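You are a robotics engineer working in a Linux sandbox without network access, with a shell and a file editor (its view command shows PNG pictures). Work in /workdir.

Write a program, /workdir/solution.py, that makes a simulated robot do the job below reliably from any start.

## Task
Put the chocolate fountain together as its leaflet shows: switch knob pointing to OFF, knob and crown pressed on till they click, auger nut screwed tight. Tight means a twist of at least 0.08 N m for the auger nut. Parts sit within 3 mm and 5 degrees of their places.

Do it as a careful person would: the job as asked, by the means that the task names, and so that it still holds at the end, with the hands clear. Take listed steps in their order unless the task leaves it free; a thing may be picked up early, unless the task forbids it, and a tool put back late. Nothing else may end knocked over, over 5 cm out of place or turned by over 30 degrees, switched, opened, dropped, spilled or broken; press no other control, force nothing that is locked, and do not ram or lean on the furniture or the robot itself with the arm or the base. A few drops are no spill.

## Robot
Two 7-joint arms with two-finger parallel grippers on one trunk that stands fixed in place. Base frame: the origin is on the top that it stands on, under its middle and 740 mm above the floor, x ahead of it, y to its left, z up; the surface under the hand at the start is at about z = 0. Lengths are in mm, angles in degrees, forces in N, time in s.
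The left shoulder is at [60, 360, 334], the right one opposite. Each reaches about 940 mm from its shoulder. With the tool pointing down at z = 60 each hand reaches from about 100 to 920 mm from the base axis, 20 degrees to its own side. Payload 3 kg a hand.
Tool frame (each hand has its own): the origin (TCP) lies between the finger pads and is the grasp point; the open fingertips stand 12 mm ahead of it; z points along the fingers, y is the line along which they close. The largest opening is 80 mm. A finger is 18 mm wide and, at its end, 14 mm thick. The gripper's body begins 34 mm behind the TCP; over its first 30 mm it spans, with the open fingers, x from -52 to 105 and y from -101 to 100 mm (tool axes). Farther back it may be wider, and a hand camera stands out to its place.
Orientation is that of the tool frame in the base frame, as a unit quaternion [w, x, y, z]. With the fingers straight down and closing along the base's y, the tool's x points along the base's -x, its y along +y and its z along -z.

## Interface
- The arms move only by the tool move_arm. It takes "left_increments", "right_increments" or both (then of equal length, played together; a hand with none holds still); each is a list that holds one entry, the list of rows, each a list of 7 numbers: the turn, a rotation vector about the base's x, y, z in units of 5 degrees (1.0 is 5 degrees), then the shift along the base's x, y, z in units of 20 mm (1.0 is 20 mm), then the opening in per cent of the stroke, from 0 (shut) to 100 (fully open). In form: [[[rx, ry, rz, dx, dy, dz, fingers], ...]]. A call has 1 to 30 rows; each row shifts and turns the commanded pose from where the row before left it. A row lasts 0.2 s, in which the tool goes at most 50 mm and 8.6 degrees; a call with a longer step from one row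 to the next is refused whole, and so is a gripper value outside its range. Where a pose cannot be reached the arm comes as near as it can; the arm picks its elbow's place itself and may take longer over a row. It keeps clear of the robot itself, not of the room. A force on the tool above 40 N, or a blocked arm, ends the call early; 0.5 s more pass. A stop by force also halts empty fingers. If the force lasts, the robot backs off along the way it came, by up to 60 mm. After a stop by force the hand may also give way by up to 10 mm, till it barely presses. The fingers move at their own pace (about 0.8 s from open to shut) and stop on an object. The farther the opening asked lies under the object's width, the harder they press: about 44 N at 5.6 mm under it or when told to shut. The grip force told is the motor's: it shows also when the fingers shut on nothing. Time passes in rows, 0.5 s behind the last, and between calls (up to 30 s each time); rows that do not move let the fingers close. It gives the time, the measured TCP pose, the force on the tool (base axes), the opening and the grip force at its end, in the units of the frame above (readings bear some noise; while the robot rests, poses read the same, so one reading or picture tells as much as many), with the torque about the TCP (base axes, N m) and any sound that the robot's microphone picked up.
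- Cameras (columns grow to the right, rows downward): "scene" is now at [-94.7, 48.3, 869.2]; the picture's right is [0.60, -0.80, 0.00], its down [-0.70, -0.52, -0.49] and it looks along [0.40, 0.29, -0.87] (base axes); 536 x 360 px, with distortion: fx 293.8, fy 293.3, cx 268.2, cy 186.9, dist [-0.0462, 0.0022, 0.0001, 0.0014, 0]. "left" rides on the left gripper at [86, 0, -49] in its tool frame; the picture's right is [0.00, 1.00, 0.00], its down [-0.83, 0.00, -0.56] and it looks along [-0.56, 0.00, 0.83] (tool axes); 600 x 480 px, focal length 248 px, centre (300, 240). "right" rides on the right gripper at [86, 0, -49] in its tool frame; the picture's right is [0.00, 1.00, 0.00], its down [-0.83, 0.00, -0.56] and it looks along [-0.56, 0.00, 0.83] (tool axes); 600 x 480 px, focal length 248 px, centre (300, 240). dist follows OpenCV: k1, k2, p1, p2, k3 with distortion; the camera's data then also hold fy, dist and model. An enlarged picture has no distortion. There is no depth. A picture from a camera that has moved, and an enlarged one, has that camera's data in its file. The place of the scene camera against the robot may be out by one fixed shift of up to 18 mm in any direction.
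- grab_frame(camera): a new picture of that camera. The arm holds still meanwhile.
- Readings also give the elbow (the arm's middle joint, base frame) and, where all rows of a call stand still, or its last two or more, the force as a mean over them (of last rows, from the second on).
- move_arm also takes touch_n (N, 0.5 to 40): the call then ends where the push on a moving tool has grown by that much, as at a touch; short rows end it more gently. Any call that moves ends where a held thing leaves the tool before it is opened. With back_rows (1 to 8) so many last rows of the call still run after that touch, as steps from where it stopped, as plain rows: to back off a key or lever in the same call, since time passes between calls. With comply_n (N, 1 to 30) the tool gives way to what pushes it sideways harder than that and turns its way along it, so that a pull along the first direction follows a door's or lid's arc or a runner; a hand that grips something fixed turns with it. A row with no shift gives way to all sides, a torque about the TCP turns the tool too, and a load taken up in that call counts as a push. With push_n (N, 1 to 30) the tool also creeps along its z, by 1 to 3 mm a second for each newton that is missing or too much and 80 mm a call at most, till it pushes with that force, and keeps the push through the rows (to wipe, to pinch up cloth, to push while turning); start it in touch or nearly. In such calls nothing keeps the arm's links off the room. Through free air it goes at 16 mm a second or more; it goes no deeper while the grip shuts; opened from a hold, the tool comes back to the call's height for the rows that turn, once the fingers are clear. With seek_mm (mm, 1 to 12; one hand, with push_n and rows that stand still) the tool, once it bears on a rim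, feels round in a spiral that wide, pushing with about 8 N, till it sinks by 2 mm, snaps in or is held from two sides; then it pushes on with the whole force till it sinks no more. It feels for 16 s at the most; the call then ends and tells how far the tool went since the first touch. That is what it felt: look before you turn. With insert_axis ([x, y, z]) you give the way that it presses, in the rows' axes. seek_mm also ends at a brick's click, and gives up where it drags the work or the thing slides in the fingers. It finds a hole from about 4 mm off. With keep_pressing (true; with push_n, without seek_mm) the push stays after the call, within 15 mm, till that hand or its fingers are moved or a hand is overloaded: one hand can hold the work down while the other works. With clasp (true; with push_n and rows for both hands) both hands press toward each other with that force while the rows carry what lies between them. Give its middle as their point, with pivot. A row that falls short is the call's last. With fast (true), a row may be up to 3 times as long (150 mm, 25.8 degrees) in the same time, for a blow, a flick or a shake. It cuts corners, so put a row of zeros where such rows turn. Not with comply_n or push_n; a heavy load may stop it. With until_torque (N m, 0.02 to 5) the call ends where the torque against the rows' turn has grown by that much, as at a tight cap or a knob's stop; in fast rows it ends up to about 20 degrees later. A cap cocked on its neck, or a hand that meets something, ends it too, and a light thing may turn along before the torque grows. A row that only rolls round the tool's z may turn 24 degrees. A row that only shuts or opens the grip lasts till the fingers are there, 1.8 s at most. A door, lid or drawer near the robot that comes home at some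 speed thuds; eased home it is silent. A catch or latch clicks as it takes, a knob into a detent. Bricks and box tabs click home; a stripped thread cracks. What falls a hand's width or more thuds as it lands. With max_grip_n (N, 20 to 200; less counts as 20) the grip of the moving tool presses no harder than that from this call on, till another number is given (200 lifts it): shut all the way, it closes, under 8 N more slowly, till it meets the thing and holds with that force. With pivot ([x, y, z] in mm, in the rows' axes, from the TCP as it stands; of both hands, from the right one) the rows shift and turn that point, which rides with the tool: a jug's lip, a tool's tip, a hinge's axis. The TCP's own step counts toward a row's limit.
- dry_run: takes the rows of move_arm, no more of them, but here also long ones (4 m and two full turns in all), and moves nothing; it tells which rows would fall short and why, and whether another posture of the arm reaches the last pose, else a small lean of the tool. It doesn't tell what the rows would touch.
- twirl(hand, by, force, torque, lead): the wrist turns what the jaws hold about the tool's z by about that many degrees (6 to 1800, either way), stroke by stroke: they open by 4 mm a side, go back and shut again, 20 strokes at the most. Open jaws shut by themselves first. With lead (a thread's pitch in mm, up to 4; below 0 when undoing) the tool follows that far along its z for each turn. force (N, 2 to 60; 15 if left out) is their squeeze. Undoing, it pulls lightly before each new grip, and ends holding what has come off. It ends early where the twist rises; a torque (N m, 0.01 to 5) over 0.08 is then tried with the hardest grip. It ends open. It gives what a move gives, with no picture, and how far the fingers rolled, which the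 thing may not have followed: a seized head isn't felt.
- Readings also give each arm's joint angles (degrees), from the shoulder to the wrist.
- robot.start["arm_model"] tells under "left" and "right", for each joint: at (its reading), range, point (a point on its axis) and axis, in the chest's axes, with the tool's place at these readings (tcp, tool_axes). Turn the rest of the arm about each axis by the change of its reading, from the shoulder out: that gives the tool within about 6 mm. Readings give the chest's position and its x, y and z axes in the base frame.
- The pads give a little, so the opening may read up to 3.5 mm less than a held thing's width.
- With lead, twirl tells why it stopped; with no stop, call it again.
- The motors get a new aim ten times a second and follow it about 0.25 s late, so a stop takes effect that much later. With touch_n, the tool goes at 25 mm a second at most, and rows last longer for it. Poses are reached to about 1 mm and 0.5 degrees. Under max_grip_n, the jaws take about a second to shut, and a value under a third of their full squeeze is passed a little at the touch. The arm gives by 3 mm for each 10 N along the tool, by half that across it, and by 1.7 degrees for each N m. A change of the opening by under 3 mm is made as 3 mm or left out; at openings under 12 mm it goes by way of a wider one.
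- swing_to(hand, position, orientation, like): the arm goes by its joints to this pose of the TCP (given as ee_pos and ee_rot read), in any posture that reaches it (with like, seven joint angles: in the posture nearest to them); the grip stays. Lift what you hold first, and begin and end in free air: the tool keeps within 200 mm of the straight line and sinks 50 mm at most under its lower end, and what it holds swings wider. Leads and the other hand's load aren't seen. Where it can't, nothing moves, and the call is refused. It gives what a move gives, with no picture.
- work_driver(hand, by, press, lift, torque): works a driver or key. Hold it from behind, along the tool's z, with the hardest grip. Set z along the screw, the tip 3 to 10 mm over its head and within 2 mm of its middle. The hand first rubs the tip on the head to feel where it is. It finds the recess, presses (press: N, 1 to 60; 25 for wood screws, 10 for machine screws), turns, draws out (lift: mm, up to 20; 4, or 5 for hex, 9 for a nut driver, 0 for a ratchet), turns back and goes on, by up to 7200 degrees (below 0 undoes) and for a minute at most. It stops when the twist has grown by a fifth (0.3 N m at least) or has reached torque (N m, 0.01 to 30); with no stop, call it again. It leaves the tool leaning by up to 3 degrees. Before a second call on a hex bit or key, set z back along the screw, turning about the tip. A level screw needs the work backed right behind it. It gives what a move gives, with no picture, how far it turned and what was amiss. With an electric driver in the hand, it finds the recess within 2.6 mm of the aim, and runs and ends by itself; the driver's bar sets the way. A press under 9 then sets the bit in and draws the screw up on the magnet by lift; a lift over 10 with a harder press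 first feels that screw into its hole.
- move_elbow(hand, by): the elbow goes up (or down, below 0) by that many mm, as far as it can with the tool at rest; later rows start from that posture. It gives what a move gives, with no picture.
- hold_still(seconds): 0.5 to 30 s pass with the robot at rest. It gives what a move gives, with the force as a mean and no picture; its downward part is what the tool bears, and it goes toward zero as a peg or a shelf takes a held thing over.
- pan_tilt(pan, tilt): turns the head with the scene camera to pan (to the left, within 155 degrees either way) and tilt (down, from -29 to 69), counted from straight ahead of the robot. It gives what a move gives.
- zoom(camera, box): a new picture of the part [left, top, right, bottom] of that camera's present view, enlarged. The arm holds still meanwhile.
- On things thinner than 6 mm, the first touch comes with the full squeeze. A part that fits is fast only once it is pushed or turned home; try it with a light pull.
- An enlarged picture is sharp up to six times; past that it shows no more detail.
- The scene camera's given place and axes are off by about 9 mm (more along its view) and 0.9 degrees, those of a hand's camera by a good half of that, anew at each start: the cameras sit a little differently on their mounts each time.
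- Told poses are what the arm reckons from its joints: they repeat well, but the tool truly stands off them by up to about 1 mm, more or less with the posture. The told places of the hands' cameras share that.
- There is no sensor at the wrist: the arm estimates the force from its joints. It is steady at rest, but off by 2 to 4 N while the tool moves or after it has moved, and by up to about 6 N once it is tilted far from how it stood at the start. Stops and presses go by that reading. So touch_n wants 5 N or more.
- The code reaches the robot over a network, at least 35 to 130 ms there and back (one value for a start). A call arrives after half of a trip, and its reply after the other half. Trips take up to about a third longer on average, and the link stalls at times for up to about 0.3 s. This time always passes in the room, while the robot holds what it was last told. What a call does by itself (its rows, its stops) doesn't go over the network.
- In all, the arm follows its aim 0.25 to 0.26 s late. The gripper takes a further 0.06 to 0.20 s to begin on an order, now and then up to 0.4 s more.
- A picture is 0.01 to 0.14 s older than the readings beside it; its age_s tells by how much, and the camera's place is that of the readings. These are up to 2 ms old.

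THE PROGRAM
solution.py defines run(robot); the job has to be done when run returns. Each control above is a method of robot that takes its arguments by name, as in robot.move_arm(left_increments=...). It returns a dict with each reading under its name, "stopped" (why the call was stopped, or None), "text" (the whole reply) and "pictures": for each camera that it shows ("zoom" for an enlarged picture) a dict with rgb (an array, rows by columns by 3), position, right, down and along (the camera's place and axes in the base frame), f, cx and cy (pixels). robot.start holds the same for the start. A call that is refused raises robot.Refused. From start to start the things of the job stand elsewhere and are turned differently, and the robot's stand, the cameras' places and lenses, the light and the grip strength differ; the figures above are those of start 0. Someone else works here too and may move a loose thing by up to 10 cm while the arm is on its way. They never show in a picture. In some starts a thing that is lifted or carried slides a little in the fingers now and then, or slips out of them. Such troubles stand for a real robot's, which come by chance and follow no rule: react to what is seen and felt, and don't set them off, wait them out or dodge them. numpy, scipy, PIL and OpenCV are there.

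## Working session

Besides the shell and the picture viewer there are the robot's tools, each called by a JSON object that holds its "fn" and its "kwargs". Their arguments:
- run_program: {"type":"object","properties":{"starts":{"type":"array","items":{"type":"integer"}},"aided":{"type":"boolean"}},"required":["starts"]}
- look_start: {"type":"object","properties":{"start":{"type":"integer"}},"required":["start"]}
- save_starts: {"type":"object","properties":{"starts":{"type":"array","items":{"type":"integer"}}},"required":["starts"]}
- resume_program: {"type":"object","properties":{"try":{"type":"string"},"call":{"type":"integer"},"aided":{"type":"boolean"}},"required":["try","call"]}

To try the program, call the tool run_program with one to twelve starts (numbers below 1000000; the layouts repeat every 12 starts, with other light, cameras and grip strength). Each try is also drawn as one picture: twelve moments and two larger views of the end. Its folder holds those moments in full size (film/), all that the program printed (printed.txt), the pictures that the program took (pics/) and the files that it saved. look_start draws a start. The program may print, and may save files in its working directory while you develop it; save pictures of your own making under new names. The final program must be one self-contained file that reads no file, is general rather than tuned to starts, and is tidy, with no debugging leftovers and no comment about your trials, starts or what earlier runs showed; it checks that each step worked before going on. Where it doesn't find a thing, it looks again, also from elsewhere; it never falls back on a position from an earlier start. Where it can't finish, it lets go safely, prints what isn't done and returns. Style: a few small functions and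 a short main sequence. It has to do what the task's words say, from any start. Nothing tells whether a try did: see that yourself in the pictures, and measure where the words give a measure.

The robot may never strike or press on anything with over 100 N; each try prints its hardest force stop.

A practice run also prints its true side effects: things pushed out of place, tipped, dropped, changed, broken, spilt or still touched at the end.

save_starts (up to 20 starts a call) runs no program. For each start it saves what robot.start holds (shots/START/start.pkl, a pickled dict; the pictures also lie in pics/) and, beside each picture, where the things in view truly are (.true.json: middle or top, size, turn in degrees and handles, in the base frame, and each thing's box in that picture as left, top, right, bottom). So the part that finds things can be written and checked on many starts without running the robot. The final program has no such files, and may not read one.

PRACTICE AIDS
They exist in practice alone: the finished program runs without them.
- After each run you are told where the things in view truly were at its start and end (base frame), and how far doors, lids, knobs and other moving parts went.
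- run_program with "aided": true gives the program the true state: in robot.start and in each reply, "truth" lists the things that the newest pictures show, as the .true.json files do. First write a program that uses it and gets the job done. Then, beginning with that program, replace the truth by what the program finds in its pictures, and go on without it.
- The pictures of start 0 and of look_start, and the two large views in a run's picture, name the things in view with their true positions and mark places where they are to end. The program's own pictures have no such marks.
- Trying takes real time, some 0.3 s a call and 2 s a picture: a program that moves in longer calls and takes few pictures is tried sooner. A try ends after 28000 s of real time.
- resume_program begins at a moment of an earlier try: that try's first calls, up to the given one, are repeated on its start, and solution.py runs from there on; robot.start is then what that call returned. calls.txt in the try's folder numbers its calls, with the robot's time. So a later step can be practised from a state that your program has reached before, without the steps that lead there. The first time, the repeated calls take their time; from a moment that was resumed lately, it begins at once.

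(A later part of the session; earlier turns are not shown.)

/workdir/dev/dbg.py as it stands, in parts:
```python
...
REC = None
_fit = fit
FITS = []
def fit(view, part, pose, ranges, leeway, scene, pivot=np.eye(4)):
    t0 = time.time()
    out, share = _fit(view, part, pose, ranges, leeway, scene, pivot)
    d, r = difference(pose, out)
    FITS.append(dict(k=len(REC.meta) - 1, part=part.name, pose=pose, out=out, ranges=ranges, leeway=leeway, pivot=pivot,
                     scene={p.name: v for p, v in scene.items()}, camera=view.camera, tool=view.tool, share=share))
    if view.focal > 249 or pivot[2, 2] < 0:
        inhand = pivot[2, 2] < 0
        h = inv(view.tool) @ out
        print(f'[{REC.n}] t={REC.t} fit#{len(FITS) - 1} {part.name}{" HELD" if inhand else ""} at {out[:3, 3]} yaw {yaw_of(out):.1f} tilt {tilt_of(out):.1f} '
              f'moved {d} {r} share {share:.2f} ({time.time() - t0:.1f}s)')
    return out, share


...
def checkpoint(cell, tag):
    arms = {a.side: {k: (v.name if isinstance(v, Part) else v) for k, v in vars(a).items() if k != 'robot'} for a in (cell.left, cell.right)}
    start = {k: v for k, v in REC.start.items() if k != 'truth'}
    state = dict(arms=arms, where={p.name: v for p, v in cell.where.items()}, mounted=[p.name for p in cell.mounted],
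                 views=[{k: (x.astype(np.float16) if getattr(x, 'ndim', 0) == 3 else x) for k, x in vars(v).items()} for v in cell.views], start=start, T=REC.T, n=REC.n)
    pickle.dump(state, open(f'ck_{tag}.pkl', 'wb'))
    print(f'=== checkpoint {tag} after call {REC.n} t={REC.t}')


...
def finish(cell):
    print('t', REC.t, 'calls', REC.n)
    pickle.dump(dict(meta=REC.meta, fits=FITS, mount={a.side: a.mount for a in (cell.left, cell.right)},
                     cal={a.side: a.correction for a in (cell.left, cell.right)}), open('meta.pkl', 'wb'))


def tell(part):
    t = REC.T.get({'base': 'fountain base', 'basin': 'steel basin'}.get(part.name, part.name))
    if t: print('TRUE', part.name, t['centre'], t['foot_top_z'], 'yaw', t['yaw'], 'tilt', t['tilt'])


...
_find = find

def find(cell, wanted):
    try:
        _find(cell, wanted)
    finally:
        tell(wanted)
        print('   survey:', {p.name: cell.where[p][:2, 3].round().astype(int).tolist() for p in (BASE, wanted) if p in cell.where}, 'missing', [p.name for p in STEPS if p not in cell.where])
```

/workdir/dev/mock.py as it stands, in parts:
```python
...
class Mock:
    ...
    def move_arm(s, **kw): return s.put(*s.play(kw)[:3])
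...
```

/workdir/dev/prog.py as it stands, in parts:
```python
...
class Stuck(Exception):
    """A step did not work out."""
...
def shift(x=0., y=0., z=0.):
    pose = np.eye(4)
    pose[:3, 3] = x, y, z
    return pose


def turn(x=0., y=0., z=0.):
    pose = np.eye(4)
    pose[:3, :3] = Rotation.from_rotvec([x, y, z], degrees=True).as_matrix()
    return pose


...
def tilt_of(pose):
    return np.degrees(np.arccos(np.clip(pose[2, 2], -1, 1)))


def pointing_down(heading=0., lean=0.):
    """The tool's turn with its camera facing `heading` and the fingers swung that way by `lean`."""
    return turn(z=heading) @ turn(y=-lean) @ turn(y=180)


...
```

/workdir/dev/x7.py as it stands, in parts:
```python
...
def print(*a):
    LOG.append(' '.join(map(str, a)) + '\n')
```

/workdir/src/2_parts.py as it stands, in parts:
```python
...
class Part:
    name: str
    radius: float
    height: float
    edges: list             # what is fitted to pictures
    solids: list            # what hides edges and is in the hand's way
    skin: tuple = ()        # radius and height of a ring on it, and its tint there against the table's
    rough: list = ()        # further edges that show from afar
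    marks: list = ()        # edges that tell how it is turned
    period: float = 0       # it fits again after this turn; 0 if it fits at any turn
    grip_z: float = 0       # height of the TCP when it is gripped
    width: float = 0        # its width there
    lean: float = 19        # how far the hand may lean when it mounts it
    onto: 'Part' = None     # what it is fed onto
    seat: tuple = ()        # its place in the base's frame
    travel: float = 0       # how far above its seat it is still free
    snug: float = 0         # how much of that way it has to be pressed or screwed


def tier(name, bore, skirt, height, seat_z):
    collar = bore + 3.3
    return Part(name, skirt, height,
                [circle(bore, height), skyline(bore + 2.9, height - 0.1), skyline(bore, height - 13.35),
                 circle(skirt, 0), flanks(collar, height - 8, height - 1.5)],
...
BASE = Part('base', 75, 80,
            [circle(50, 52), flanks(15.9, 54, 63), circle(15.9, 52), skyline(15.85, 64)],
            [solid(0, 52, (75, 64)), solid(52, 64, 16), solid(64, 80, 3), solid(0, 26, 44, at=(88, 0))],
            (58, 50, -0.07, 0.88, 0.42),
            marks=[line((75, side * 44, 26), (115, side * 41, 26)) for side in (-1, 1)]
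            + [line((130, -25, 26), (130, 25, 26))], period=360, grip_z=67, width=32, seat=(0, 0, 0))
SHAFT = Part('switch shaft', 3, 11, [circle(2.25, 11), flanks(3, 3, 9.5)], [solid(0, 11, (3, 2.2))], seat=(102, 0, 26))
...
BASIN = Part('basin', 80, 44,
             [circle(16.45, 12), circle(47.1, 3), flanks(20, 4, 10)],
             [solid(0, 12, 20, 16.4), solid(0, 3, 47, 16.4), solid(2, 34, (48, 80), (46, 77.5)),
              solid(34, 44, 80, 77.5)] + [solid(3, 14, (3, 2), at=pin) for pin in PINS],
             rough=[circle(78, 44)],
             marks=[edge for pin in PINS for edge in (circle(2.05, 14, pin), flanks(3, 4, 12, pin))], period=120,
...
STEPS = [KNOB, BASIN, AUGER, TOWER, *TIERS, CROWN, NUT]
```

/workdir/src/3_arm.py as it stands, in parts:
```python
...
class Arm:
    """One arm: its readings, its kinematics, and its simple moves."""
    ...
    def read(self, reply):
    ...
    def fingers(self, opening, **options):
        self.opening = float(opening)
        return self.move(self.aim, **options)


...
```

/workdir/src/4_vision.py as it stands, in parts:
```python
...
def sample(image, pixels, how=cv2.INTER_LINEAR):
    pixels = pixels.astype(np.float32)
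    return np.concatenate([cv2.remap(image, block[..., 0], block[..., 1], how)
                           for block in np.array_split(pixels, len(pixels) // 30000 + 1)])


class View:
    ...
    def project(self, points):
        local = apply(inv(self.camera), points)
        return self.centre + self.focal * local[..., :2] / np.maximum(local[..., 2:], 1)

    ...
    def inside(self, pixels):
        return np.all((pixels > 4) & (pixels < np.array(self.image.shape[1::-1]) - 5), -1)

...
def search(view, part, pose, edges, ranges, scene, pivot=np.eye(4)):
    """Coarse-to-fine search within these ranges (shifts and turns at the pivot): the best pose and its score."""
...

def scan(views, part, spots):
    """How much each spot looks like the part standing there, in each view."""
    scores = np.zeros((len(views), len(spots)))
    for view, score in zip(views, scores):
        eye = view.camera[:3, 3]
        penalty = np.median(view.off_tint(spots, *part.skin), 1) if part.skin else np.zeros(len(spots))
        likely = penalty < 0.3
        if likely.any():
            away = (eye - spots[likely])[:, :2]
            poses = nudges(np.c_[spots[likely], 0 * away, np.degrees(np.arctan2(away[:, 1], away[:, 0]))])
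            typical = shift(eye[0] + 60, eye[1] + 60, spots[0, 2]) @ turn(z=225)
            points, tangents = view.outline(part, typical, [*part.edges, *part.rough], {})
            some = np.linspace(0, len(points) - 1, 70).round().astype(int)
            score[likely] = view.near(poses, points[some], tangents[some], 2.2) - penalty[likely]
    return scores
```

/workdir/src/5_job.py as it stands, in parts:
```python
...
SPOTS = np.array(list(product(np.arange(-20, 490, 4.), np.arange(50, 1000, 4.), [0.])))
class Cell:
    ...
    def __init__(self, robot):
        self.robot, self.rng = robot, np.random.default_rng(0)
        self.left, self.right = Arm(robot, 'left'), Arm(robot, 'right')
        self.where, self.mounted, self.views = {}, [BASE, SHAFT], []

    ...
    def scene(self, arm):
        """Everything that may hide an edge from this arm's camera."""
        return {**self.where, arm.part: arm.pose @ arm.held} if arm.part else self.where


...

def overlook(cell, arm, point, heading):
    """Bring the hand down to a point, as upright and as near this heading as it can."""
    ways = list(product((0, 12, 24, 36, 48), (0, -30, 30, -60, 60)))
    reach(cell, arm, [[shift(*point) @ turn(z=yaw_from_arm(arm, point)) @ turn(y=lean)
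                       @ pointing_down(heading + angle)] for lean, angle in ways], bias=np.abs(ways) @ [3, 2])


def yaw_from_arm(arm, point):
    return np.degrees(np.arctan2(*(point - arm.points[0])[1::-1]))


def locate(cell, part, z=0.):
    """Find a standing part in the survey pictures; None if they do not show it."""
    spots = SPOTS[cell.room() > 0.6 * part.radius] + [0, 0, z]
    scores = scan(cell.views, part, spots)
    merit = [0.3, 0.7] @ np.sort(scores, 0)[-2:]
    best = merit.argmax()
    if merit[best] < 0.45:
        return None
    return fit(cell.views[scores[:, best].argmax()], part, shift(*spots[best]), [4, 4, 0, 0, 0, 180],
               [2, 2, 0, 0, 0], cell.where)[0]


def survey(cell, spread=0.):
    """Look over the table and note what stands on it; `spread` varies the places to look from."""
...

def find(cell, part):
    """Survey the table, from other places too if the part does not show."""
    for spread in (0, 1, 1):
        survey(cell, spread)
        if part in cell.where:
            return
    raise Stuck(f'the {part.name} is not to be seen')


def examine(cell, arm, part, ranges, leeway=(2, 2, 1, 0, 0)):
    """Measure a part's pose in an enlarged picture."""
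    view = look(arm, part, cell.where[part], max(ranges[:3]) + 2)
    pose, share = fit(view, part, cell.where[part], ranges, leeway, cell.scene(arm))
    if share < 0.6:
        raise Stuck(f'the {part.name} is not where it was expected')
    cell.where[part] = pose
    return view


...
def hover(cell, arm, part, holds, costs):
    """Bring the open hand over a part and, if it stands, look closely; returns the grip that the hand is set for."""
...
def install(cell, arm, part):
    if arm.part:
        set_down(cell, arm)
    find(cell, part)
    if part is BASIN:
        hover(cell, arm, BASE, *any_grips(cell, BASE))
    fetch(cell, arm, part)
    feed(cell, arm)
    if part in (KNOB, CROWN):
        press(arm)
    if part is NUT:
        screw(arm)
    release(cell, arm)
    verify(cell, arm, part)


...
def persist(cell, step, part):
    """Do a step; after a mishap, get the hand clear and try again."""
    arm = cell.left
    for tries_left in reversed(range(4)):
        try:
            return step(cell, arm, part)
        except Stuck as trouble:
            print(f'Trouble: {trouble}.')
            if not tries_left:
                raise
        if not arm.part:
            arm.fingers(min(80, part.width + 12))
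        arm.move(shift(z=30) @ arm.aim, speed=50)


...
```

```bash
cd /workdir; python3 - <<'E'
p='src/5_job.py'; s=open(p).read()
a=s.index('def overlook('); b=s.index('def locate(')
s=s[:a]+'''def overlook(cell, arm, point, heading):
    """Bring the hand to a point or above it, as upright as it can, heading that far from straight outward."""
    outward = shift(*point) @ turn(z=np.degrees(np.arctan2(*(point - arm.points[0])[1::-1])))
    ways = list(product((0, 40, 80, 130), (0, 12, 24, 36, 48), (0, -30, 30, -60, 60)))
    reach(cell, arm, [[outward @ shift(z=z) @ turn(y=lean) @ pointing_down(heading + angle)] for z, lean, angle in ways],
          bias=np.abs(ways) @ [2, 3, 2])


'''+s[b:]
a=s.index('def find('); b=s.index('def examine(')
s=s[:a]+'''def newcomers(cell, part):
    """The places where the survey shows the most change since the step began."""
    points = np.concatenate([SPOTS + [0, 0, z] for z in range(12, 230, 8)])
    votes = []
    for old, new in zip(cell.before, cell.views):
        change = norm((new.tints - old.tints) * [0.35, 1.2, 1.2], axis=2).clip(0, 0.25)
        change = cv2.GaussianBlur(cv2.erode(change, np.ones((3, 3))), (0, 0), 0.35 * part.size)
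        pixels = new.project(points)
        votes.append(sample(change, pixels[:, None])[:, 0] * new.inside(pixels))
    merit = [0.1, 0.6, 0.3] @ np.sort(votes, 0) * (1 - points[:, 2] / 600)
    for _ in range(4):
        best = points[merit.argmax()]
        yield best
        merit[norm(points - best, axis=1) < 1.5 * part.size + 25] = 0


def rummage(cell, arm, part):
    """Look closely wherever something has changed, for a part that may lie any way up."""
    cell.where.pop(part, None)
    for point in newcomers(cell, part):
        middle, views = shift(z=part.height / 2), []
        try:
            for heading in -90, 90:
                overlook(cell, arm, point + [0, 0, 50 + part.size], heading)
                views.append(look(arm, part, shift(*point) @ inv(middle), part.size))
        except OutOfReach:
            continue
        pose, share = any_way_up(views, part, point, cell.where)
        if share > 0.65:
            cell.where[part] = pose
            return


def find(cell, arm, part):
    """Survey the table for a part; after a mishap, or if it does not show, search on."""
    arm.fingers(80)
    survey(cell)
    if cell.before:
        rummage(cell, arm, part)
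    elif part in cell.where:
        cell.before = cell.views
    for _ in range(2):
        if part not in cell.where:
            survey(cell, 1)
    if part not in cell.where:
        raise Stuck(f'the {part.name} is not to be seen')


'''+s[b:]
s=s.replace("self.where, self.mounted, self.views = {}, [BASE, SHAFT], []","self.where, self.mounted, self.views, self.before = {}, [BASE, SHAFT], [], []")
s=s.replace("find(cell, part)","find(cell, arm, part)")
s=s.replace("    arm = cell.left\n    for tries_left","    arm, cell.before = cell.left, []\n    for tries_left")
s=s.replace("    if part is BASIN:\n        hover(cell, arm, BASE","    if part is BASIN and cell.where[part][2, 3] < 3:\n        hover(cell, arm, BASE")
s=s.replace("reversed(range(4))","reversed(range(5))")
open(p,'w').write(s)
p='src/4_vision.py'; s=open(p).read()
s=s.replace('''def scan(views''','''def any_way_up(views, part, point, scene):
    """The pose of a part that lies about this point, however it is turned, and what share of its outline shows."""
    middle, reach = shift(z=part.height / 2), 8 + 0.3 * part.size
    found = []
    for tilt, count in (0, 1), (40, 6), (90, 10), (140, 6), (180, 1):
        for heading in np.arange(count) * 360 / count:
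            pose = shift(*point) @ turn(z=heading) @ turn(y=tilt) @ inv(middle)
            pose = search(views[0], part, pose, [*part.edges, *part.rough], [reach] * 3 + [25, 25, 0], scene, middle)[0]
            shares = []
            for view in views:
                pose, share = fit(view, part, pose, [4, 4, 4, 6, 6, 0], [2] * 5, scene, middle)
                shares.append(share)
            found.append((pose, np.mean(shares)))
    pose, share = max(found, key=lambda each: each[1])
    return fit(views[-1], part, pose, [2, 2, 2, 2, 2, 180], [1] * 5, scene, middle)[0], share


def scan(views''')
open(p,'w').write(s)
p='src/2_parts.py'; s=open(p).read()
s=s.replace('''has to be pressed or screwed

''','''has to be pressed or screwed

    @property
    def size(self):
        return max(self.radius, self.height / 2)

''')
open(p,'w').write(s)
s=open('dev/dbg.py').read()
s=s.replace("def find(cell, wanted):","def find(cell, arm, wanted):").replace("_find(cell, wanted)","_find(cell, arm, wanted)")
s=s.replace("""    out, share = _fit(view, part, pose, ranges, leeway, scene, pivot)
""","""    out, share = _fit(view, part, pose, ranges, leeway, scene, pivot)
    if QUIET: return out, share
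""")
s+='''

QUIET = False
_any, _new = any_way_up, newcomers
SEARCHES = []


def any_way_up(views, part, point, scene):
    global QUIET
    t0, QUIET = time.time(), True
    pose, share = _any(views, part, point, scene)
    QUIET = False
    SEARCHES.append(dict(kind='close', k=len(REC.meta) - len(views), n=len(views), part=part.name, point=point, scene={p.name: v for p, v in scene.items()}, out=pose, share=share))
    print(f'[{REC.n}] t={REC.t} any_way_up {part.name} from {point} middle {(pose @ shift(z=part.height / 2))[:3, 3]} axis {pose[:3, 2]} tilt {tilt_of(pose):.0f} share {share:.2f} ({time.time() - t0:.0f}s)')
    tell(part)
    return pose, share


def newcomers(cell, part):
    SEARCHES.append(dict(kind='wide', k=len(REC.meta) - 3, before=[v.k for v in cell.before], now=[v.k for v in cell.views], part=part.name, scene={p.name: v for p, v in cell.where.items()}))
    tell(part)
    return _new(cell, part)


_look = look


def look(*a):
    view = _look(*a)
    view.k = len(REC.meta) - 1
    return view
'''
s=s.replace("pickle.dump(dict(meta=REC.meta, fits=FITS,","pickle.dump(dict(meta=REC.meta, fits=FITS, searches=SEARCHES,")
s=s.replace("""views=[{k: (x.astype(np.float16) if getattr(x, 'ndim', 0) == 3 else x) for k, x in vars(v).items()} for v in cell.views]""","""views=[{k: (x.astype(np.float16) if getattr(x, 'ndim', 0) == 3 else x) for k, x in vars(v).items() if k not in ('distances', 'image')} | dict(image=np.zeros((480, 600), bool)) for v in cell.views]""")
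open('dev/dbg.py','w').write(s)
E
cat > dev/x10.py <<'E'


# practice only: lets go of the load at a random point of a carry, to exercise the recovery
_move, DROPPED = Arm.move, set()


def move(self, *path, speed=120., **options):
    if not hasattr(self, 'dice'):
        self.dice = np.random.default_rng(int(REC.start['pictures']['left']['rgb'].sum()))
        self.first = FIRST[self.dice.integers(len(FIRST))]
    part = self.part
    if part in STEPS[self.first:] and part.name in WHICH and speed == 240 and part not in DROPPED:
        relay = abs(180 - tilt_of(self.pose)) > part.lean + 3
        if not relay or self.dice.uniform() < 0.5:
            DROPPED.add(part)
            rows = self.rows(path, speed)
            k = int(self.dice.integers(1, min(27, len(rows) - 1)))
            rows = rows[:k] + [r[:6] + [(part.width + 10) / 0.8] for r in rows[k:k + 3]]
            reply = self.read(self.robot.move_arm(left_increments=[rows]))
            print(f'INJECTED drop of {part.name} at row {k}: part near {(self.pose @ self.held)[:3, 3].round()} heard {reply.get("heard")}')
            self.aim, self.part, self.opening = self.pose, None, part.width + 10
            raise Stuck(f'the {part.name} slipped out of the fingers')
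    return _move(self, *path, speed=speed, **options)


Arm.move = move
FIRST = [0, 0, 2, 3, 4, 7]
WHICH = [p.name for p in STEPS]
E
dev/build.sh dev/dbg.py dev/x7.py; du -sh runs; df -h /workdir | tail -1
```

```text
1354 solution.py
5.5G	runs
/dev/vda        252G  6.9G   75G   9% /
```

```bash
cd /workdir && ls && ls dev src && wc -l src/*.py && cat src/1_*.py src/2_*.py
```

```text
dev
pics
runs
shots
solution.py
src
start0
v
dev:
base.py
bench.py
bench2.py
bench3.py
bench4.py
build.sh
ck.txt
dbg.py
dims.py
dims2.py
e1.py
e2.py
e3.py
e4.py
e5.py
e6.py
g1.py
g2.py
geo.py
kin.py
log.sh
mock.py
mont.py
off.py
prog.py
ref.pkl
refit.py
show.py
src_swing_backup
t1.py
t10.py
t11.py
t12.py
t13.py
t14.py
t15.py
t2.py
t20.py
t21.py
t22.py
t23.py
t24.py
t25.py
t26.py
t27.py
t28.py
t3.py
t4.py
t5.py
t6.py
t7.py
t8.py
t9.py
x1.py
x10.py
x2.py
x3.py
x4.py
x5.py
x6.py
x7.py
x8.py
x9.py

src:
1_geometry.py
2_parts.py
3_arm.py
4_vision.py
5_job.py
   72 src/1_geometry.py
  138 src/2_parts.py
  238 src/3_arm.py
  210 src/4_vision.py
  467 src/5_job.py
 1125 total
"""Assemble the chocolate fountain in the order of its leaflet.

Every part is found with the hand cameras by fitting its outline to pictures, gripped from above,
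measured again in the hand, fed onto its seat with a force limit, and checked there by eye.
The left arm builds; a part that it cannot grip upright is first set down where it can.
Lengths are in mm and angles in degrees; poses are 4 x 4 matrices in the base frame.
"""
from dataclasses import dataclass
from itertools import product

import cv2
import numpy as np
from numpy.linalg import inv, norm
from scipy.optimize import least_squares
from scipy.sparse.csgraph import dijkstra
from scipy.spatial.transform import Rotation


class Stuck(Exception):
    """A step did not work out."""


class OutOfReach(Stuck):
    """The arm cannot get there in any of the ways offered."""


# ---------------------------------------------------------------- poses

def shift(x=0., y=0., z=0.):
    pose = np.eye(4)
    pose[:3, 3] = x, y, z
    return pose


def turn(x=0., y=0., z=0.):
    pose = np.eye(4)
    pose[:3, :3] = Rotation.from_rotvec([x, y, z], degrees=True).as_matrix()
    return pose


def nudges(steps):
    """Poses for rows of (shift x, y, z, turn x, y, z)."""
    steps = np.asarray(steps, float)
    poses = np.zeros(steps.shape[:-1] + (4, 4)) + np.eye(4)
    poses[..., :3, :3] = Rotation.from_rotvec(steps[..., 3:], degrees=True).as_matrix()
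    poses[..., :3, 3] = steps[..., :3]
    return poses


def apply(poses, points):
    return points @ np.swapaxes(poses[..., :3, :3], -1, -2) + poses[..., None, :3, 3]


def difference(start, end):
    """The shift and the rotation vector, in base axes, that lead from one pose to another."""
    spin = Rotation.from_matrix(end[..., :3, :3] @ np.swapaxes(start[..., :3, :3], -1, -2))
    return end[..., :3, 3] - start[..., :3, 3], spin.as_rotvec(degrees=True)


def yaw_of(pose):
    return np.degrees(np.arctan2(pose[1, 0], pose[0, 0]))


def tilt_of(pose):
    return np.degrees(np.arccos(np.clip(pose[2, 2], -1, 1)))


def pointing_down(heading=0., lean=0.):
    """The tool's turn with its camera facing `heading` and the fingers swung that way by `lean`."""
    return turn(z=heading) @ turn(y=-lean) @ turn(y=180)


# ---------------------------------------------------------------- the parts
# A part's frame has its origin in the middle of its underside, with z up.

def polar(radius, angle):
    return radius * np.cos(np.radians(angle)), radius * np.sin(np.radians(angle))


def curve(points):
    """An edge along these points. An edge is a function of the eye's place: points and tangents."""
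    points = np.array(points, float)
    tangents = np.diff(points, axis=0)
    return lambda eye: ((points[1:] + points[:-1]) / 2, tangents / norm(tangents, axis=1, keepdims=True))


def line(start, end, count=8):
    return curve(np.linspace(start, end, count + 1))


def circle(radius, z, at=(0, 0)):
    count = int(12 + 1.5 * radius)
    x, y = polar(radius / np.cos(np.pi / count), np.linspace(0, 360, count + 1))
    return curve(np.c_[x + at[0], y + at[1], np.full_like(x, z)])


def skyline(radius, z):
    """The far half of a circle: the outline of a rounded top."""
    def edge(eye):
        points, tangents = circle(radius, z)(eye)
        far = points[:, :2] @ eye[:2] < 0
        return points[far], tangents[far]
    return edge


def flanks(radius, low, high, at=(0, 0)):
    """The two outlines of an upright cylinder."""
    def edge(eye):
        away = eye[:2] - at
        half = np.arccos(min(1., radius / norm(away)))
        angles = np.degrees(np.arctan2(away[1], away[0]) + np.array([-half, half]))
        heights = np.linspace(low, high, int(3 + (high - low) / 2.5) if half > 0.9 else 0)
        points = np.array([[*np.add(at, polar(radius, a)), z] for a in angles for z in heights]).reshape(-1, 3)
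        return points, np.tile([0., 0., 1.], (len(points), 1))
    return edge


def solid(low, high, outer, inner=0., at=(0, 0)):
    """An upright tube; a pair of radii (at the foot, at the top) makes it conical."""
    return [*at, low, high, *np.broadcast_to(outer, 2), *np.broadcast_to(inner, 2)]


@dataclass(eq=False)
class Part:
    name: str
    radius: float
    height: float
    edges: list             # what is fitted to pictures
    solids: list            # what hides edges and is in the hand's way
    skin: tuple = ()        # radius and height of a ring on it, and its tint there against the table's
    rough: list = ()        # further edges that show from afar
    marks: list = ()        # edges that tell how it is turned
    period: float = 0       # it fits again after this turn; 0 if it fits at any turn
    grip_z: float = 0       # height of the TCP when it is gripped
    width: float = 0        # its width there
    lean: float = 19        # how far the hand may lean when it mounts it
    onto: 'Part' = None     # what it is fed onto
    seat: tuple = ()        # its place in the base's frame
    travel: float = 0       # how far above its seat it is still free
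    snug: float = 0         # how much of that way it has to be pressed or screwed

    @property
    def size(self):
        return max(self.radius, self.height / 2)


def tier(name, bore, skirt, height, seat_z):
    collar = bore + 3.3
    return Part(name, skirt, height,
                [circle(bore, height), skyline(bore + 2.9, height - 0.1), skyline(bore, height - 13.35),
                 circle(skirt, 0), flanks(collar, height - 8, height - 1.5)],
                [solid(height - 13.3, height - 0.3, collar, bore),
                 solid(0, height - 10, (skirt, collar), (skirt - 3, bore + 1))],
                (0.77 * skirt, 7, -0.45, 0.39, 0.26), grip_z=height + 3.5, width=2 * collar,
                onto=TOWER, seat=(0, 0, seat_z), travel=201 - seat_z)


PINS = [polar(36, angle) for angle in (60, 180, 300)]
FLIGHT = np.array([(*polar(12.1, 30 * k), 16.7 + 1.45 * k) for k in range(61)])     # the corners of the auger's screw

BASE = Part('base', 75, 80,
            [circle(50, 52), flanks(15.9, 54, 63), circle(15.9, 52), skyline(15.85, 64)],
            [solid(0, 52, (75, 64)), solid(52, 64, 16), solid(64, 80, 3), solid(0, 26, 44, at=(88, 0))],
            (58, 50, -0.07, 0.88, 0.42),
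            marks=[line((75, side * 44, 26), (115, side * 41, 26)) for side in (-1, 1)]
            + [line((130, -25, 26), (130, 25, 26))], period=360, grip_z=67, width=32, seat=(0, 0, 0))
SHAFT = Part('switch shaft', 3, 11, [circle(2.25, 11), flanks(3, 3, 9.5)], [solid(0, 11, (3, 2.2))], seat=(102, 0, 26))
KNOB = Part('switch knob', 14, 17,
            [skyline(13.15, 16.2), circle(13.7, 0), flanks(13.85, 1, 10)], [solid(0, 16, (13.7, 13))],
            (10, 17, -0.5, 0.08, -0.02),
            marks=[line((-2.1, side * 4.1, 17.5), (12.3, 0, 17.5), 16) for side in (-1, 1)]
            + [line((-2.1, -4, 17.5), (-2.1, 4, 17.5))], period=360,
            grip_z=17, width=28, lean=31, onto=SHAFT, seat=(102, 0, 26), travel=12, snug=2)
BASIN = Part('basin', 80, 44,
             [circle(16.45, 12), circle(47.1, 3), flanks(20, 4, 10)],
             [solid(0, 12, 20, 16.4), solid(0, 3, 47, 16.4), solid(2, 34, (48, 80), (46, 77.5)),
              solid(34, 44, 80, 77.5)] + [solid(3, 14, (3, 2), at=pin) for pin in PINS],
             rough=[circle(78, 44)],
             marks=[edge for pin in PINS for edge in (circle(2.05, 14, pin), flanks(3, 4, 12, pin))], period=120,
             grip_z=16.5, width=40, lean=8, onto=BASE, seat=(0, 0, 52), travel=29)
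STAND = Part('drying stand', 28, 24, [circle(27, 12), circle(28, 0)], [solid(0, 12, 28), solid(12, 24, 3)],
             (22, 12, 0.19, 0.29, 0.42))
AUGER = Part('auger', 12, 134,
             [flanks(5, 107, 124), circle(4.3, 125), circle(2, 134), flanks(3, 126, 132), flanks(9.5, 1, 13),
              circle(9.5, 0)],
             [solid(0, 16, 9.5), solid(18, 86, 10.5), solid(16, 124.5, 5), solid(125, 134, (3, 2))],
             marks=[curve(FLIGHT), curve(FLIGHT[:49] - [0, 0, 1.5]), line(FLIGHT[60], (5.5, 0, 104), 16)]
             + [line(FLIGHT[k], FLIGHT[k + 1], 8) for k in range(48, 60)], period=90,
             grip_z=121, width=10, onto=BASIN, seat=(0, 0, 66), travel=15)
TOWER = Part('tower', 42.5, 130,
             [circle(13.35, 130), skyline(15.5, 129.8), flanks(16, 104, 128), flanks(19.5, 80, 100), flanks(23, 56, 76),
              flanks(26.5, 24, 52)],
             [solid(102, 130, 16, 13.5), solid(78, 102, 19.5, 13.5), solid(54, 78, 23, 13.5),
              solid(20, 54, 26.5, 13.5)] + [solid(0, 12, 6.5, 3.4, pin) for pin in PINS],
             rough=[circle(16, 130), circle(19, 102), circle(22.5, 78), circle(26, 54)],
             marks=[edge for pin in PINS for edge in (circle(3.35, 12, pin), circle(6.4, 11.7, pin))], period=120,
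             grip_z=118, width=32, onto=BASIN, seat=(0, 0, 55), travel=146)
LARGE = tier('large tier', 23.45, 60, 26, 95)
MEDIUM = tier('medium tier', 19.95, 49, 25, 122)
SMALL = tier('small tier', 16.45, 38, 24, 147)
CROWN = Part('crown', 20.5, 18,
             [circle(17.45, 18), circle(5.9, 13.5), flanks(20.5, 13, 17), skyline(20.4, 17.8), circle(19.5, 0.3)],
             [solid(0, 17.8, (19.5, 20.3), 17.5), solid(8, 11, 18, 13.5), solid(8, 13.5, 8.7, 5.9)],
             (19, 18, -0.35, 0.25, 0.13), grip_z=17, width=41, onto=TOWER, seat=(0, 0, 176), travel=25, snug=2)
NUT = Part('auger nut', 12, 23,
           [skyline(11.25, 22.6), flanks(11.85, 14, 21), circle(11.8, 12.5), flanks(8, 1, 8), circle(8, 0)],
           [solid(0, 12, 8), solid(12.5, 22.4, (11.8, 11))],
           (6, 23, 0.67, 0.12, 0.08), grip_z=24, width=24, lean=0, onto=AUGER, seat=(0, 0, 191), travel=10, snug=6)
TIERS = [LARGE, MEDIUM, SMALL]
STEPS = [KNOB, BASIN, AUGER, TOWER, *TIERS, CROWN, NUT]
```

```bash
cd /workdir && cat src/3_*.py
```

```text
# ---------------------------------------------------------------- an arm

HAND = np.array([[0, y, z, r] for y in (-80, -40, 0, 40, 80) for z, r in ((-56, 23), (-85, 29))]
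                + [[-34, -14, -66, 22], [-34, 14, -66, 22], [92, -10, -56, 18], [92, 10, -56, 18], [58, 0, -78, 12], [0, 0, -130, 46], [0, 0, -180, 48],
                   [0, 0, -235, 48], [0, -65, -125, 26], [0, 65, -125, 26]], float)
EASY = 0, 0, 0, 140, 0, 40, 0       # a plain posture, with the elbow up
PALM = 34.                  # how far the palm lies behind the TCP
PEDESTAL = (97, 102), (135, 87), (300, 64)       # height and radius of what the hand must avoid at an arm's foot
LEAFLETS = 488., 54.        # the leaflets' stands: x of their foot, and their slope
NEIGHBOUR = 15., 140.       # the next job's things lie right of this y and are up to this high


class Arm:
    """One arm: its readings, its kinematics, and its simple moves."""

    def __init__(self, robot, side):
        self.robot, self.side = robot, side
        model, chest = robot.start['arm_model'][side], np.array(robot.start['chest position'])
        self.zero, self.limits = np.array(model['at']), np.array(model['range'])
        self.points, self.axes = np.array(model['point']) + chest, np.array(model['axis'])
        self.tool = shift(*model['tcp'] + chest)
        self.tool[:3, :3] = Rotation.from_matrix(np.transpose(model['tool_axes'])).as_matrix()
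        self.read(robot.start)
        self.aim, self.opening = self.pose, 80.
        self.mount = inv(self.pose) @ camera_pose(robot.start['pictures'][side])
        self.correction = np.eye(4)     # from the camera's told pose to its true one
        self.part, self.held = None, None       # what the hand holds, and its pose in the tool frame

    def read(self, reply):
        w, x, y, z = reply[self.side + '_ee_rot']
        self.pose = shift(*reply[self.side + '_ee_pos'])
        self.pose[:3, :3] = Rotation.from_quat([x, y, z, w]).as_matrix()
        self.joints = np.array(reply[self.side + '_joint angles'])
        self.force = np.array(reply[self.side + '_wrist_force'])
        self.gap = reply[self.side + '_finger_gap']
        return reply

    def links(self, postures):
        """For each posture: the tool's pose, and a point on each joint's axis and its direction."""
        link = np.tile(np.eye(4), (len(postures), 1, 1))
        points, axes = [], []
        for point, axis, angles in zip(self.points, self.axes, (postures - self.zero).T):
            points.append(apply(link, point[None])[:, 0])
            axes.append(link[:, :3, :3] @ axis)
            link = link @ shift(*point) @ nudges(np.outer(angles, [0, 0, 0, *axis])) @ shift(*-point)
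        return link @ self.tool, np.stack(points, 1), np.stack(axes, 1)

    def guess(self, poses):
        """The plain posture with the first joint turned toward each pose and the last one rolled to it."""
        postures = np.tile(np.array(EASY, float), (len(poses), 1))
        now, wanted = ((pose[:, :2, 3] - self.points[0, :2]) @ [1, 1j] for pose in (self.links(postures)[0], poses))
        postures[:, 0] += np.angle(wanted / now, deg=True) * self.axes[0, 2]
        roll = yaw_of((inv(self.links(postures)[0]) @ poses).transpose(1, 2, 0))
        postures[:, 6] += roll * np.sign(self.axes[6] @ self.tool[:3, 2])
        middle = self.limits.mean(1)
        return (postures - middle + 180) % 360 + middle - 180

    def solve(self, poses, postures, rounds=35):
        """Inverse kinematics from these starting postures; also tells which of them arrived."""
        low, high = self.limits[:, 0] + 3, self.limits[:, 1] - 3
        for _ in range(rounds):
            tools, points, axes = self.links(postures)
            offset, spin = difference(tools, poses)
            error = np.c_[offset / 200, np.radians(spin)]
            slopes = np.concatenate([np.cross(axes, tools[:, None, :3, 3] - points) / 200, axes], 2)
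            for _ in range(2):
                stiffness = slopes.transpose(0, 2, 1) @ slopes + 1e-3 * np.eye(6)
                step = np.degrees(slopes @ np.linalg.solve(stiffness, error[..., None]))[..., 0]
                slopes[np.where(step < 0, postures <= low, postures >= high)] = 0
            step *= 25 / np.maximum(25, np.abs(step).max(1, keepdims=True))
            postures = np.clip(postures + step, low, high)
        return postures, norm(error, axis=1) < 2e-3

    def balls(self, postures, ignore=()):
        """The arm as balls (x, y, z, radius): its fixed end, and its wrist, hand, fingers and load."""
        tools, points, axes = self.links(postures)
        shoulder, elbow, wrist = points[:, 0], points[:, 3], points[:, 5]
        forearm = axes[:, 4] * np.sign(np.sum(axes[:, 4] * (elbow - wrist), 1, keepdims=True))
        upper = [(shoulder, 60), (shoulder - [0, 0, 70], 60)]
        upper += [(shoulder + side * 72 * axes[:, 1], 60) for side in (-1, 1)]
        upper += [(shoulder + share * (elbow - shoulder), 66) for share in (0.35, 0.7)]
        upper += [(elbow + side * 50 * axes[:, 3], 60) for side in (-1, 1)]
        lower = [(wrist + along * forearm, 58) for along in (0, 90, 180, 270)]
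        lower += [(wrist + side * 60 * axes[:, 5], 48) for side in (-1, 1)]
        carried = [[0, side * (self.opening / 2 + 10), z, 11] for side in (-1, 1) for z in (1, -20)]
        if self.part and self.part not in ignore:
            size = min(self.part.radius, self.part.height / 2)
            rim = [(*polar(self.part.radius - size, a), z) for a in range(0, 360, 45)
                   for z in np.linspace(size, self.part.height - size, 3)]
            carried += [[*point, size] for point in apply(self.held, np.unique(np.round(rim), axis=0))]
        hand = np.r_[HAND, carried]

        def stack(balls):
            return np.stack([np.c_[centre, np.full(len(centre), radius)] for centre, radius in balls], 1)
        on_tool = np.dstack([apply(tools, hand[:, :3]), np.tile(hand[:, 3], (len(tools), 1))])
        return stack(upper), np.concatenate([stack(lower), on_tool], 1)

    def rows(self, path, speed=None):
        """The rows that lead through these poses; without a speed, one long row for each."""
        rows = []
        for start, end in zip([self.aim, *path], path):
            offset, spin = difference(start, end)
            count = int(np.ceil(max(1, 5 * norm(offset) / speed, norm(spin) / min(8.4, speed / 8)))) if speed else 1
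            rows += [[*(spin / count / 5).tolist(), *(offset / count / 20).tolist(), self.opening / 0.8]] * count
        return rows

    def move(self, *path, speed=120., **options):
        """Go straight from pose to pose; returns the last reply."""
        rows = self.rows(path, speed)
        for first in range(0, len(rows), 30):
            reply = self.read(self.robot.move_arm(**{self.side + '_increments': [rows[first:first + 30]]}, **options))
            if reply['stopped']:
                self.aim = self.pose
                if self.part and 'left the tool' in reply['stopped']:
                    part, self.part = self.part, None
                    raise Stuck(f'the {part.name} slipped out of the fingers')
                return reply
        lag = np.concatenate(difference(np.eye(4), inv(path[-1]) @ self.pose))
        self.aim = path[-1] @ nudges(lag * 0.4 * (norm(self.force) < 6))      # in free air, learn from the readings
        return reply

    def can_move(self, *path):
        return 'short' not in self.robot.dry_run(**{self.side + '_increments': [self.rows(path)]})['text']

    def fingers(self, opening, **options):
        self.opening = float(opening)
        return self.move(self.aim, **options)


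# ---------------------------------------------------------------- planning

def ball_gaps(these, those):
    """For each posture, the least distance between two sets of balls."""
    distances = norm(these[:, :, None, :3] - those[:, None, :, :3], axis=3)
    return (distances - these[:, :, None, 3] - those[:, None, :, 3]).min((1, 2))


def clearance(cell, arm, postures, ignore=()):
    """For each posture, how far the arm and its load stay from each other thing, and how high above the table."""
    upper, lower = arm.balls(postures, ignore)
    x, y, z, radius = np.moveaxis(lower, 2, 0)
    foot, slope = LEAFLETS[0], np.radians(LEAFLETS[1])
    gaps = [np.maximum((foot - x) * np.sin(slope) + z * np.cos(slope), z - 280),
            np.maximum(y - NEIGHBOUR[0], z - NEIGHBOUR[1]), np.where(np.arange(z.shape[1]) < len(HAND) + 6, z - 4, np.inf)]
    posts = [(0, 0, 900, 60)] + [(*arm.points[0, :2], *step) for step in PEDESTAL]
    posts += [(*apply(pose, np.array([[at_x, at_y, top]]))[0], max(radii[:2]))
              for part, pose in cell.where.items() if part not in ignore for at_x, at_y, _, top, *radii in part.solids]
    gaps += [np.hypot(np.maximum(np.hypot(x - px, y - py) - size, 0), np.maximum(z - top, 0))
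             for px, py, top, size in posts]
    other = cell.left if arm is cell.right else cell.right
    own = [ball_gaps(lower[:, 4:], upper[:, :4]),
           ball_gaps(np.concatenate([upper, lower], 1), np.concatenate(other.balls(other.joints[None]), 1))]
    return np.r_[(np.array(gaps) - radius).min(2), own].T, (z - radius).min(1)


def plan(cell, arm, options, ignore=(), bias=0.):
    """Rank options, each a chain of tool poses that the arm is to pass.

    Returns (cost, index of the option, posture at its first pose) for those that are possible, best first.
    """
    if not len(options):
        return []
    options = np.array(options)
    which, cost = np.arange(len(options)), np.zeros(len(options)) + bias
    postures = arm.guess(options[:, -1])
    for step in reversed(range(options.shape[1])):
        postures, arrived = arm.solve(options[which, step], postures, 25)
        gap = clearance(cell, arm, postures, ignore)[0].min(1)
        slack = np.minimum(postures - arm.limits[:, 0], arm.limits[:, 1] - postures).min(1)
        cost += (3 * np.maximum(0, 30 - gap) + 6 * np.maximum(0, 10 - slack)) / options.shape[1]
        good = arrived & (gap > 2) & np.isfinite(cost) & (np.abs(postures[:, [2, 4]]) < [30, 70]).all(1)
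        postures, cost, which = postures[good], cost[good], which[good]
        if not good.any():
            return []
    cost += 0.15 * np.abs(postures - arm.joints).max(1) + np.abs(postures[:, [2, 4]]) @ [0.5, 0.2]
    return [(cost[i], which[i], postures[i]) for i in np.argsort(cost)]


def least_costs(cell, arm, groups, ignore=()):
    """For each of these equally large groups of chains, the cost of its best chain."""
    costs = np.full(len(groups), np.inf)
    for cost, index, _ in plan(cell, arm, [chain for group in groups for chain in group], ignore)[::-1]:
        costs[index // len(groups[0])] = cost
    return costs


def route(cell, arm, goal):
    """Postures that lead to `goal` well clear of things, an empty hand high and a load low: a lazy roadmap search."""
    def risks(postures):
        gaps, lowest = clearance(cell, arm, postures)
        possible = (gaps > least).all(1) & (lowest > 5) & (arm.links(postures)[0][:, 2, 2] < flattest)
        height = np.abs(lowest - 35) / 150 if arm.part else 0.4 * np.maximum(0, 1 - lowest / 150)
        return np.where(possible, 0.1 + 3 * np.maximum(0, 1 - gaps.min(1) / 45) ** 2 + height, np.inf)

    ends = np.array([arm.joints, goal])
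    least = np.minimum(8, clearance(cell, arm, ends)[0].min(0) - 1.5)
    flattest = max(-0.45, *arm.links(ends)[0][:, 2, 2] + 0.15)
    between = ends[0] + cell.rng.uniform(0, 1, (130, 1)).round(1) * (ends[1] - ends[0])
    tools = arm.links(between)[0]
    tools[:, :3, 3] += cell.rng.uniform([-90, -90, 0], [120, 90, 250], (130, 3)) * cell.rng.uniform(0.2, 1.2, (130, 1))
    tools[:45, 2, 3] = arm.links(ends)[0][:, 2, 3].min()
    between = arm.solve(tools, between, 6)[0]
    between[:, 3] = np.minimum(between[:, 3], max(165, *ends[:, 3]))
    nodes = np.r_[ends, between]
    places, risk = arm.links(nodes)[0][:, :3, 3], risks(nodes)
    turning = np.abs(nodes[:, None] - nodes).max(2) + 20
    spans = norm(places[:, None] - places, axis=2) + 1
    costs = turning + spans * ((risk[:, None] + risk) / 2 + spans / 250)       # guesses, till a leg has been checked
    costs[0, 1], known = turning[0, 1], set()
    while len(known) < 600:
        lengths, before = dijkstra(costs, indices=0, return_predecessors=True)
        if np.isinf(lengths[1]):
            break
        path = [1]
        while path[0]:
            path.insert(0, before[path[0]])
        legs = list(zip(path, path[1:]))
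        if known.issuperset(legs):
            step = max(6.5, sum(turning[leg] for leg in legs) / 22)
            return np.concatenate([np.linspace(nodes[a], nodes[b], int((turning[a, b] - 20) / step) + 2)[1:]
                                   for a, b in legs])
        for a, b in set(legs) - known:
            postures = np.linspace(nodes[a], nodes[b], 20)
            length = norm(np.diff(arm.links(postures)[0][:, :3, 3], axis=0), axis=1).sum() + 1
            costs[a, b] = turning[a, b] + length * risks(postures).mean()
        known.update(legs)
    return None


def reach(cell, arm, options, ignore=(), bias=0.):
    """Go by a clear way to the first pose of the best of these chains (see plan); returns which chain it is."""
    for _, index, posture in (plan(cell, arm, options, ignore, bias) * 3)[:8]:
        way, chain = route(cell, arm, posture), options[index]
        if way is not None and arm.can_move(*(path := arm.links(way)[0][:-1]), *chain):
            if arm.move(*path, chain[0], chain[0], speed=240)['stopped']:
                raise Stuck(f'the {arm.side} arm was stopped on its way')
            return index
    raise OutOfReach(f'the {arm.side} arm cannot reach the place')
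```

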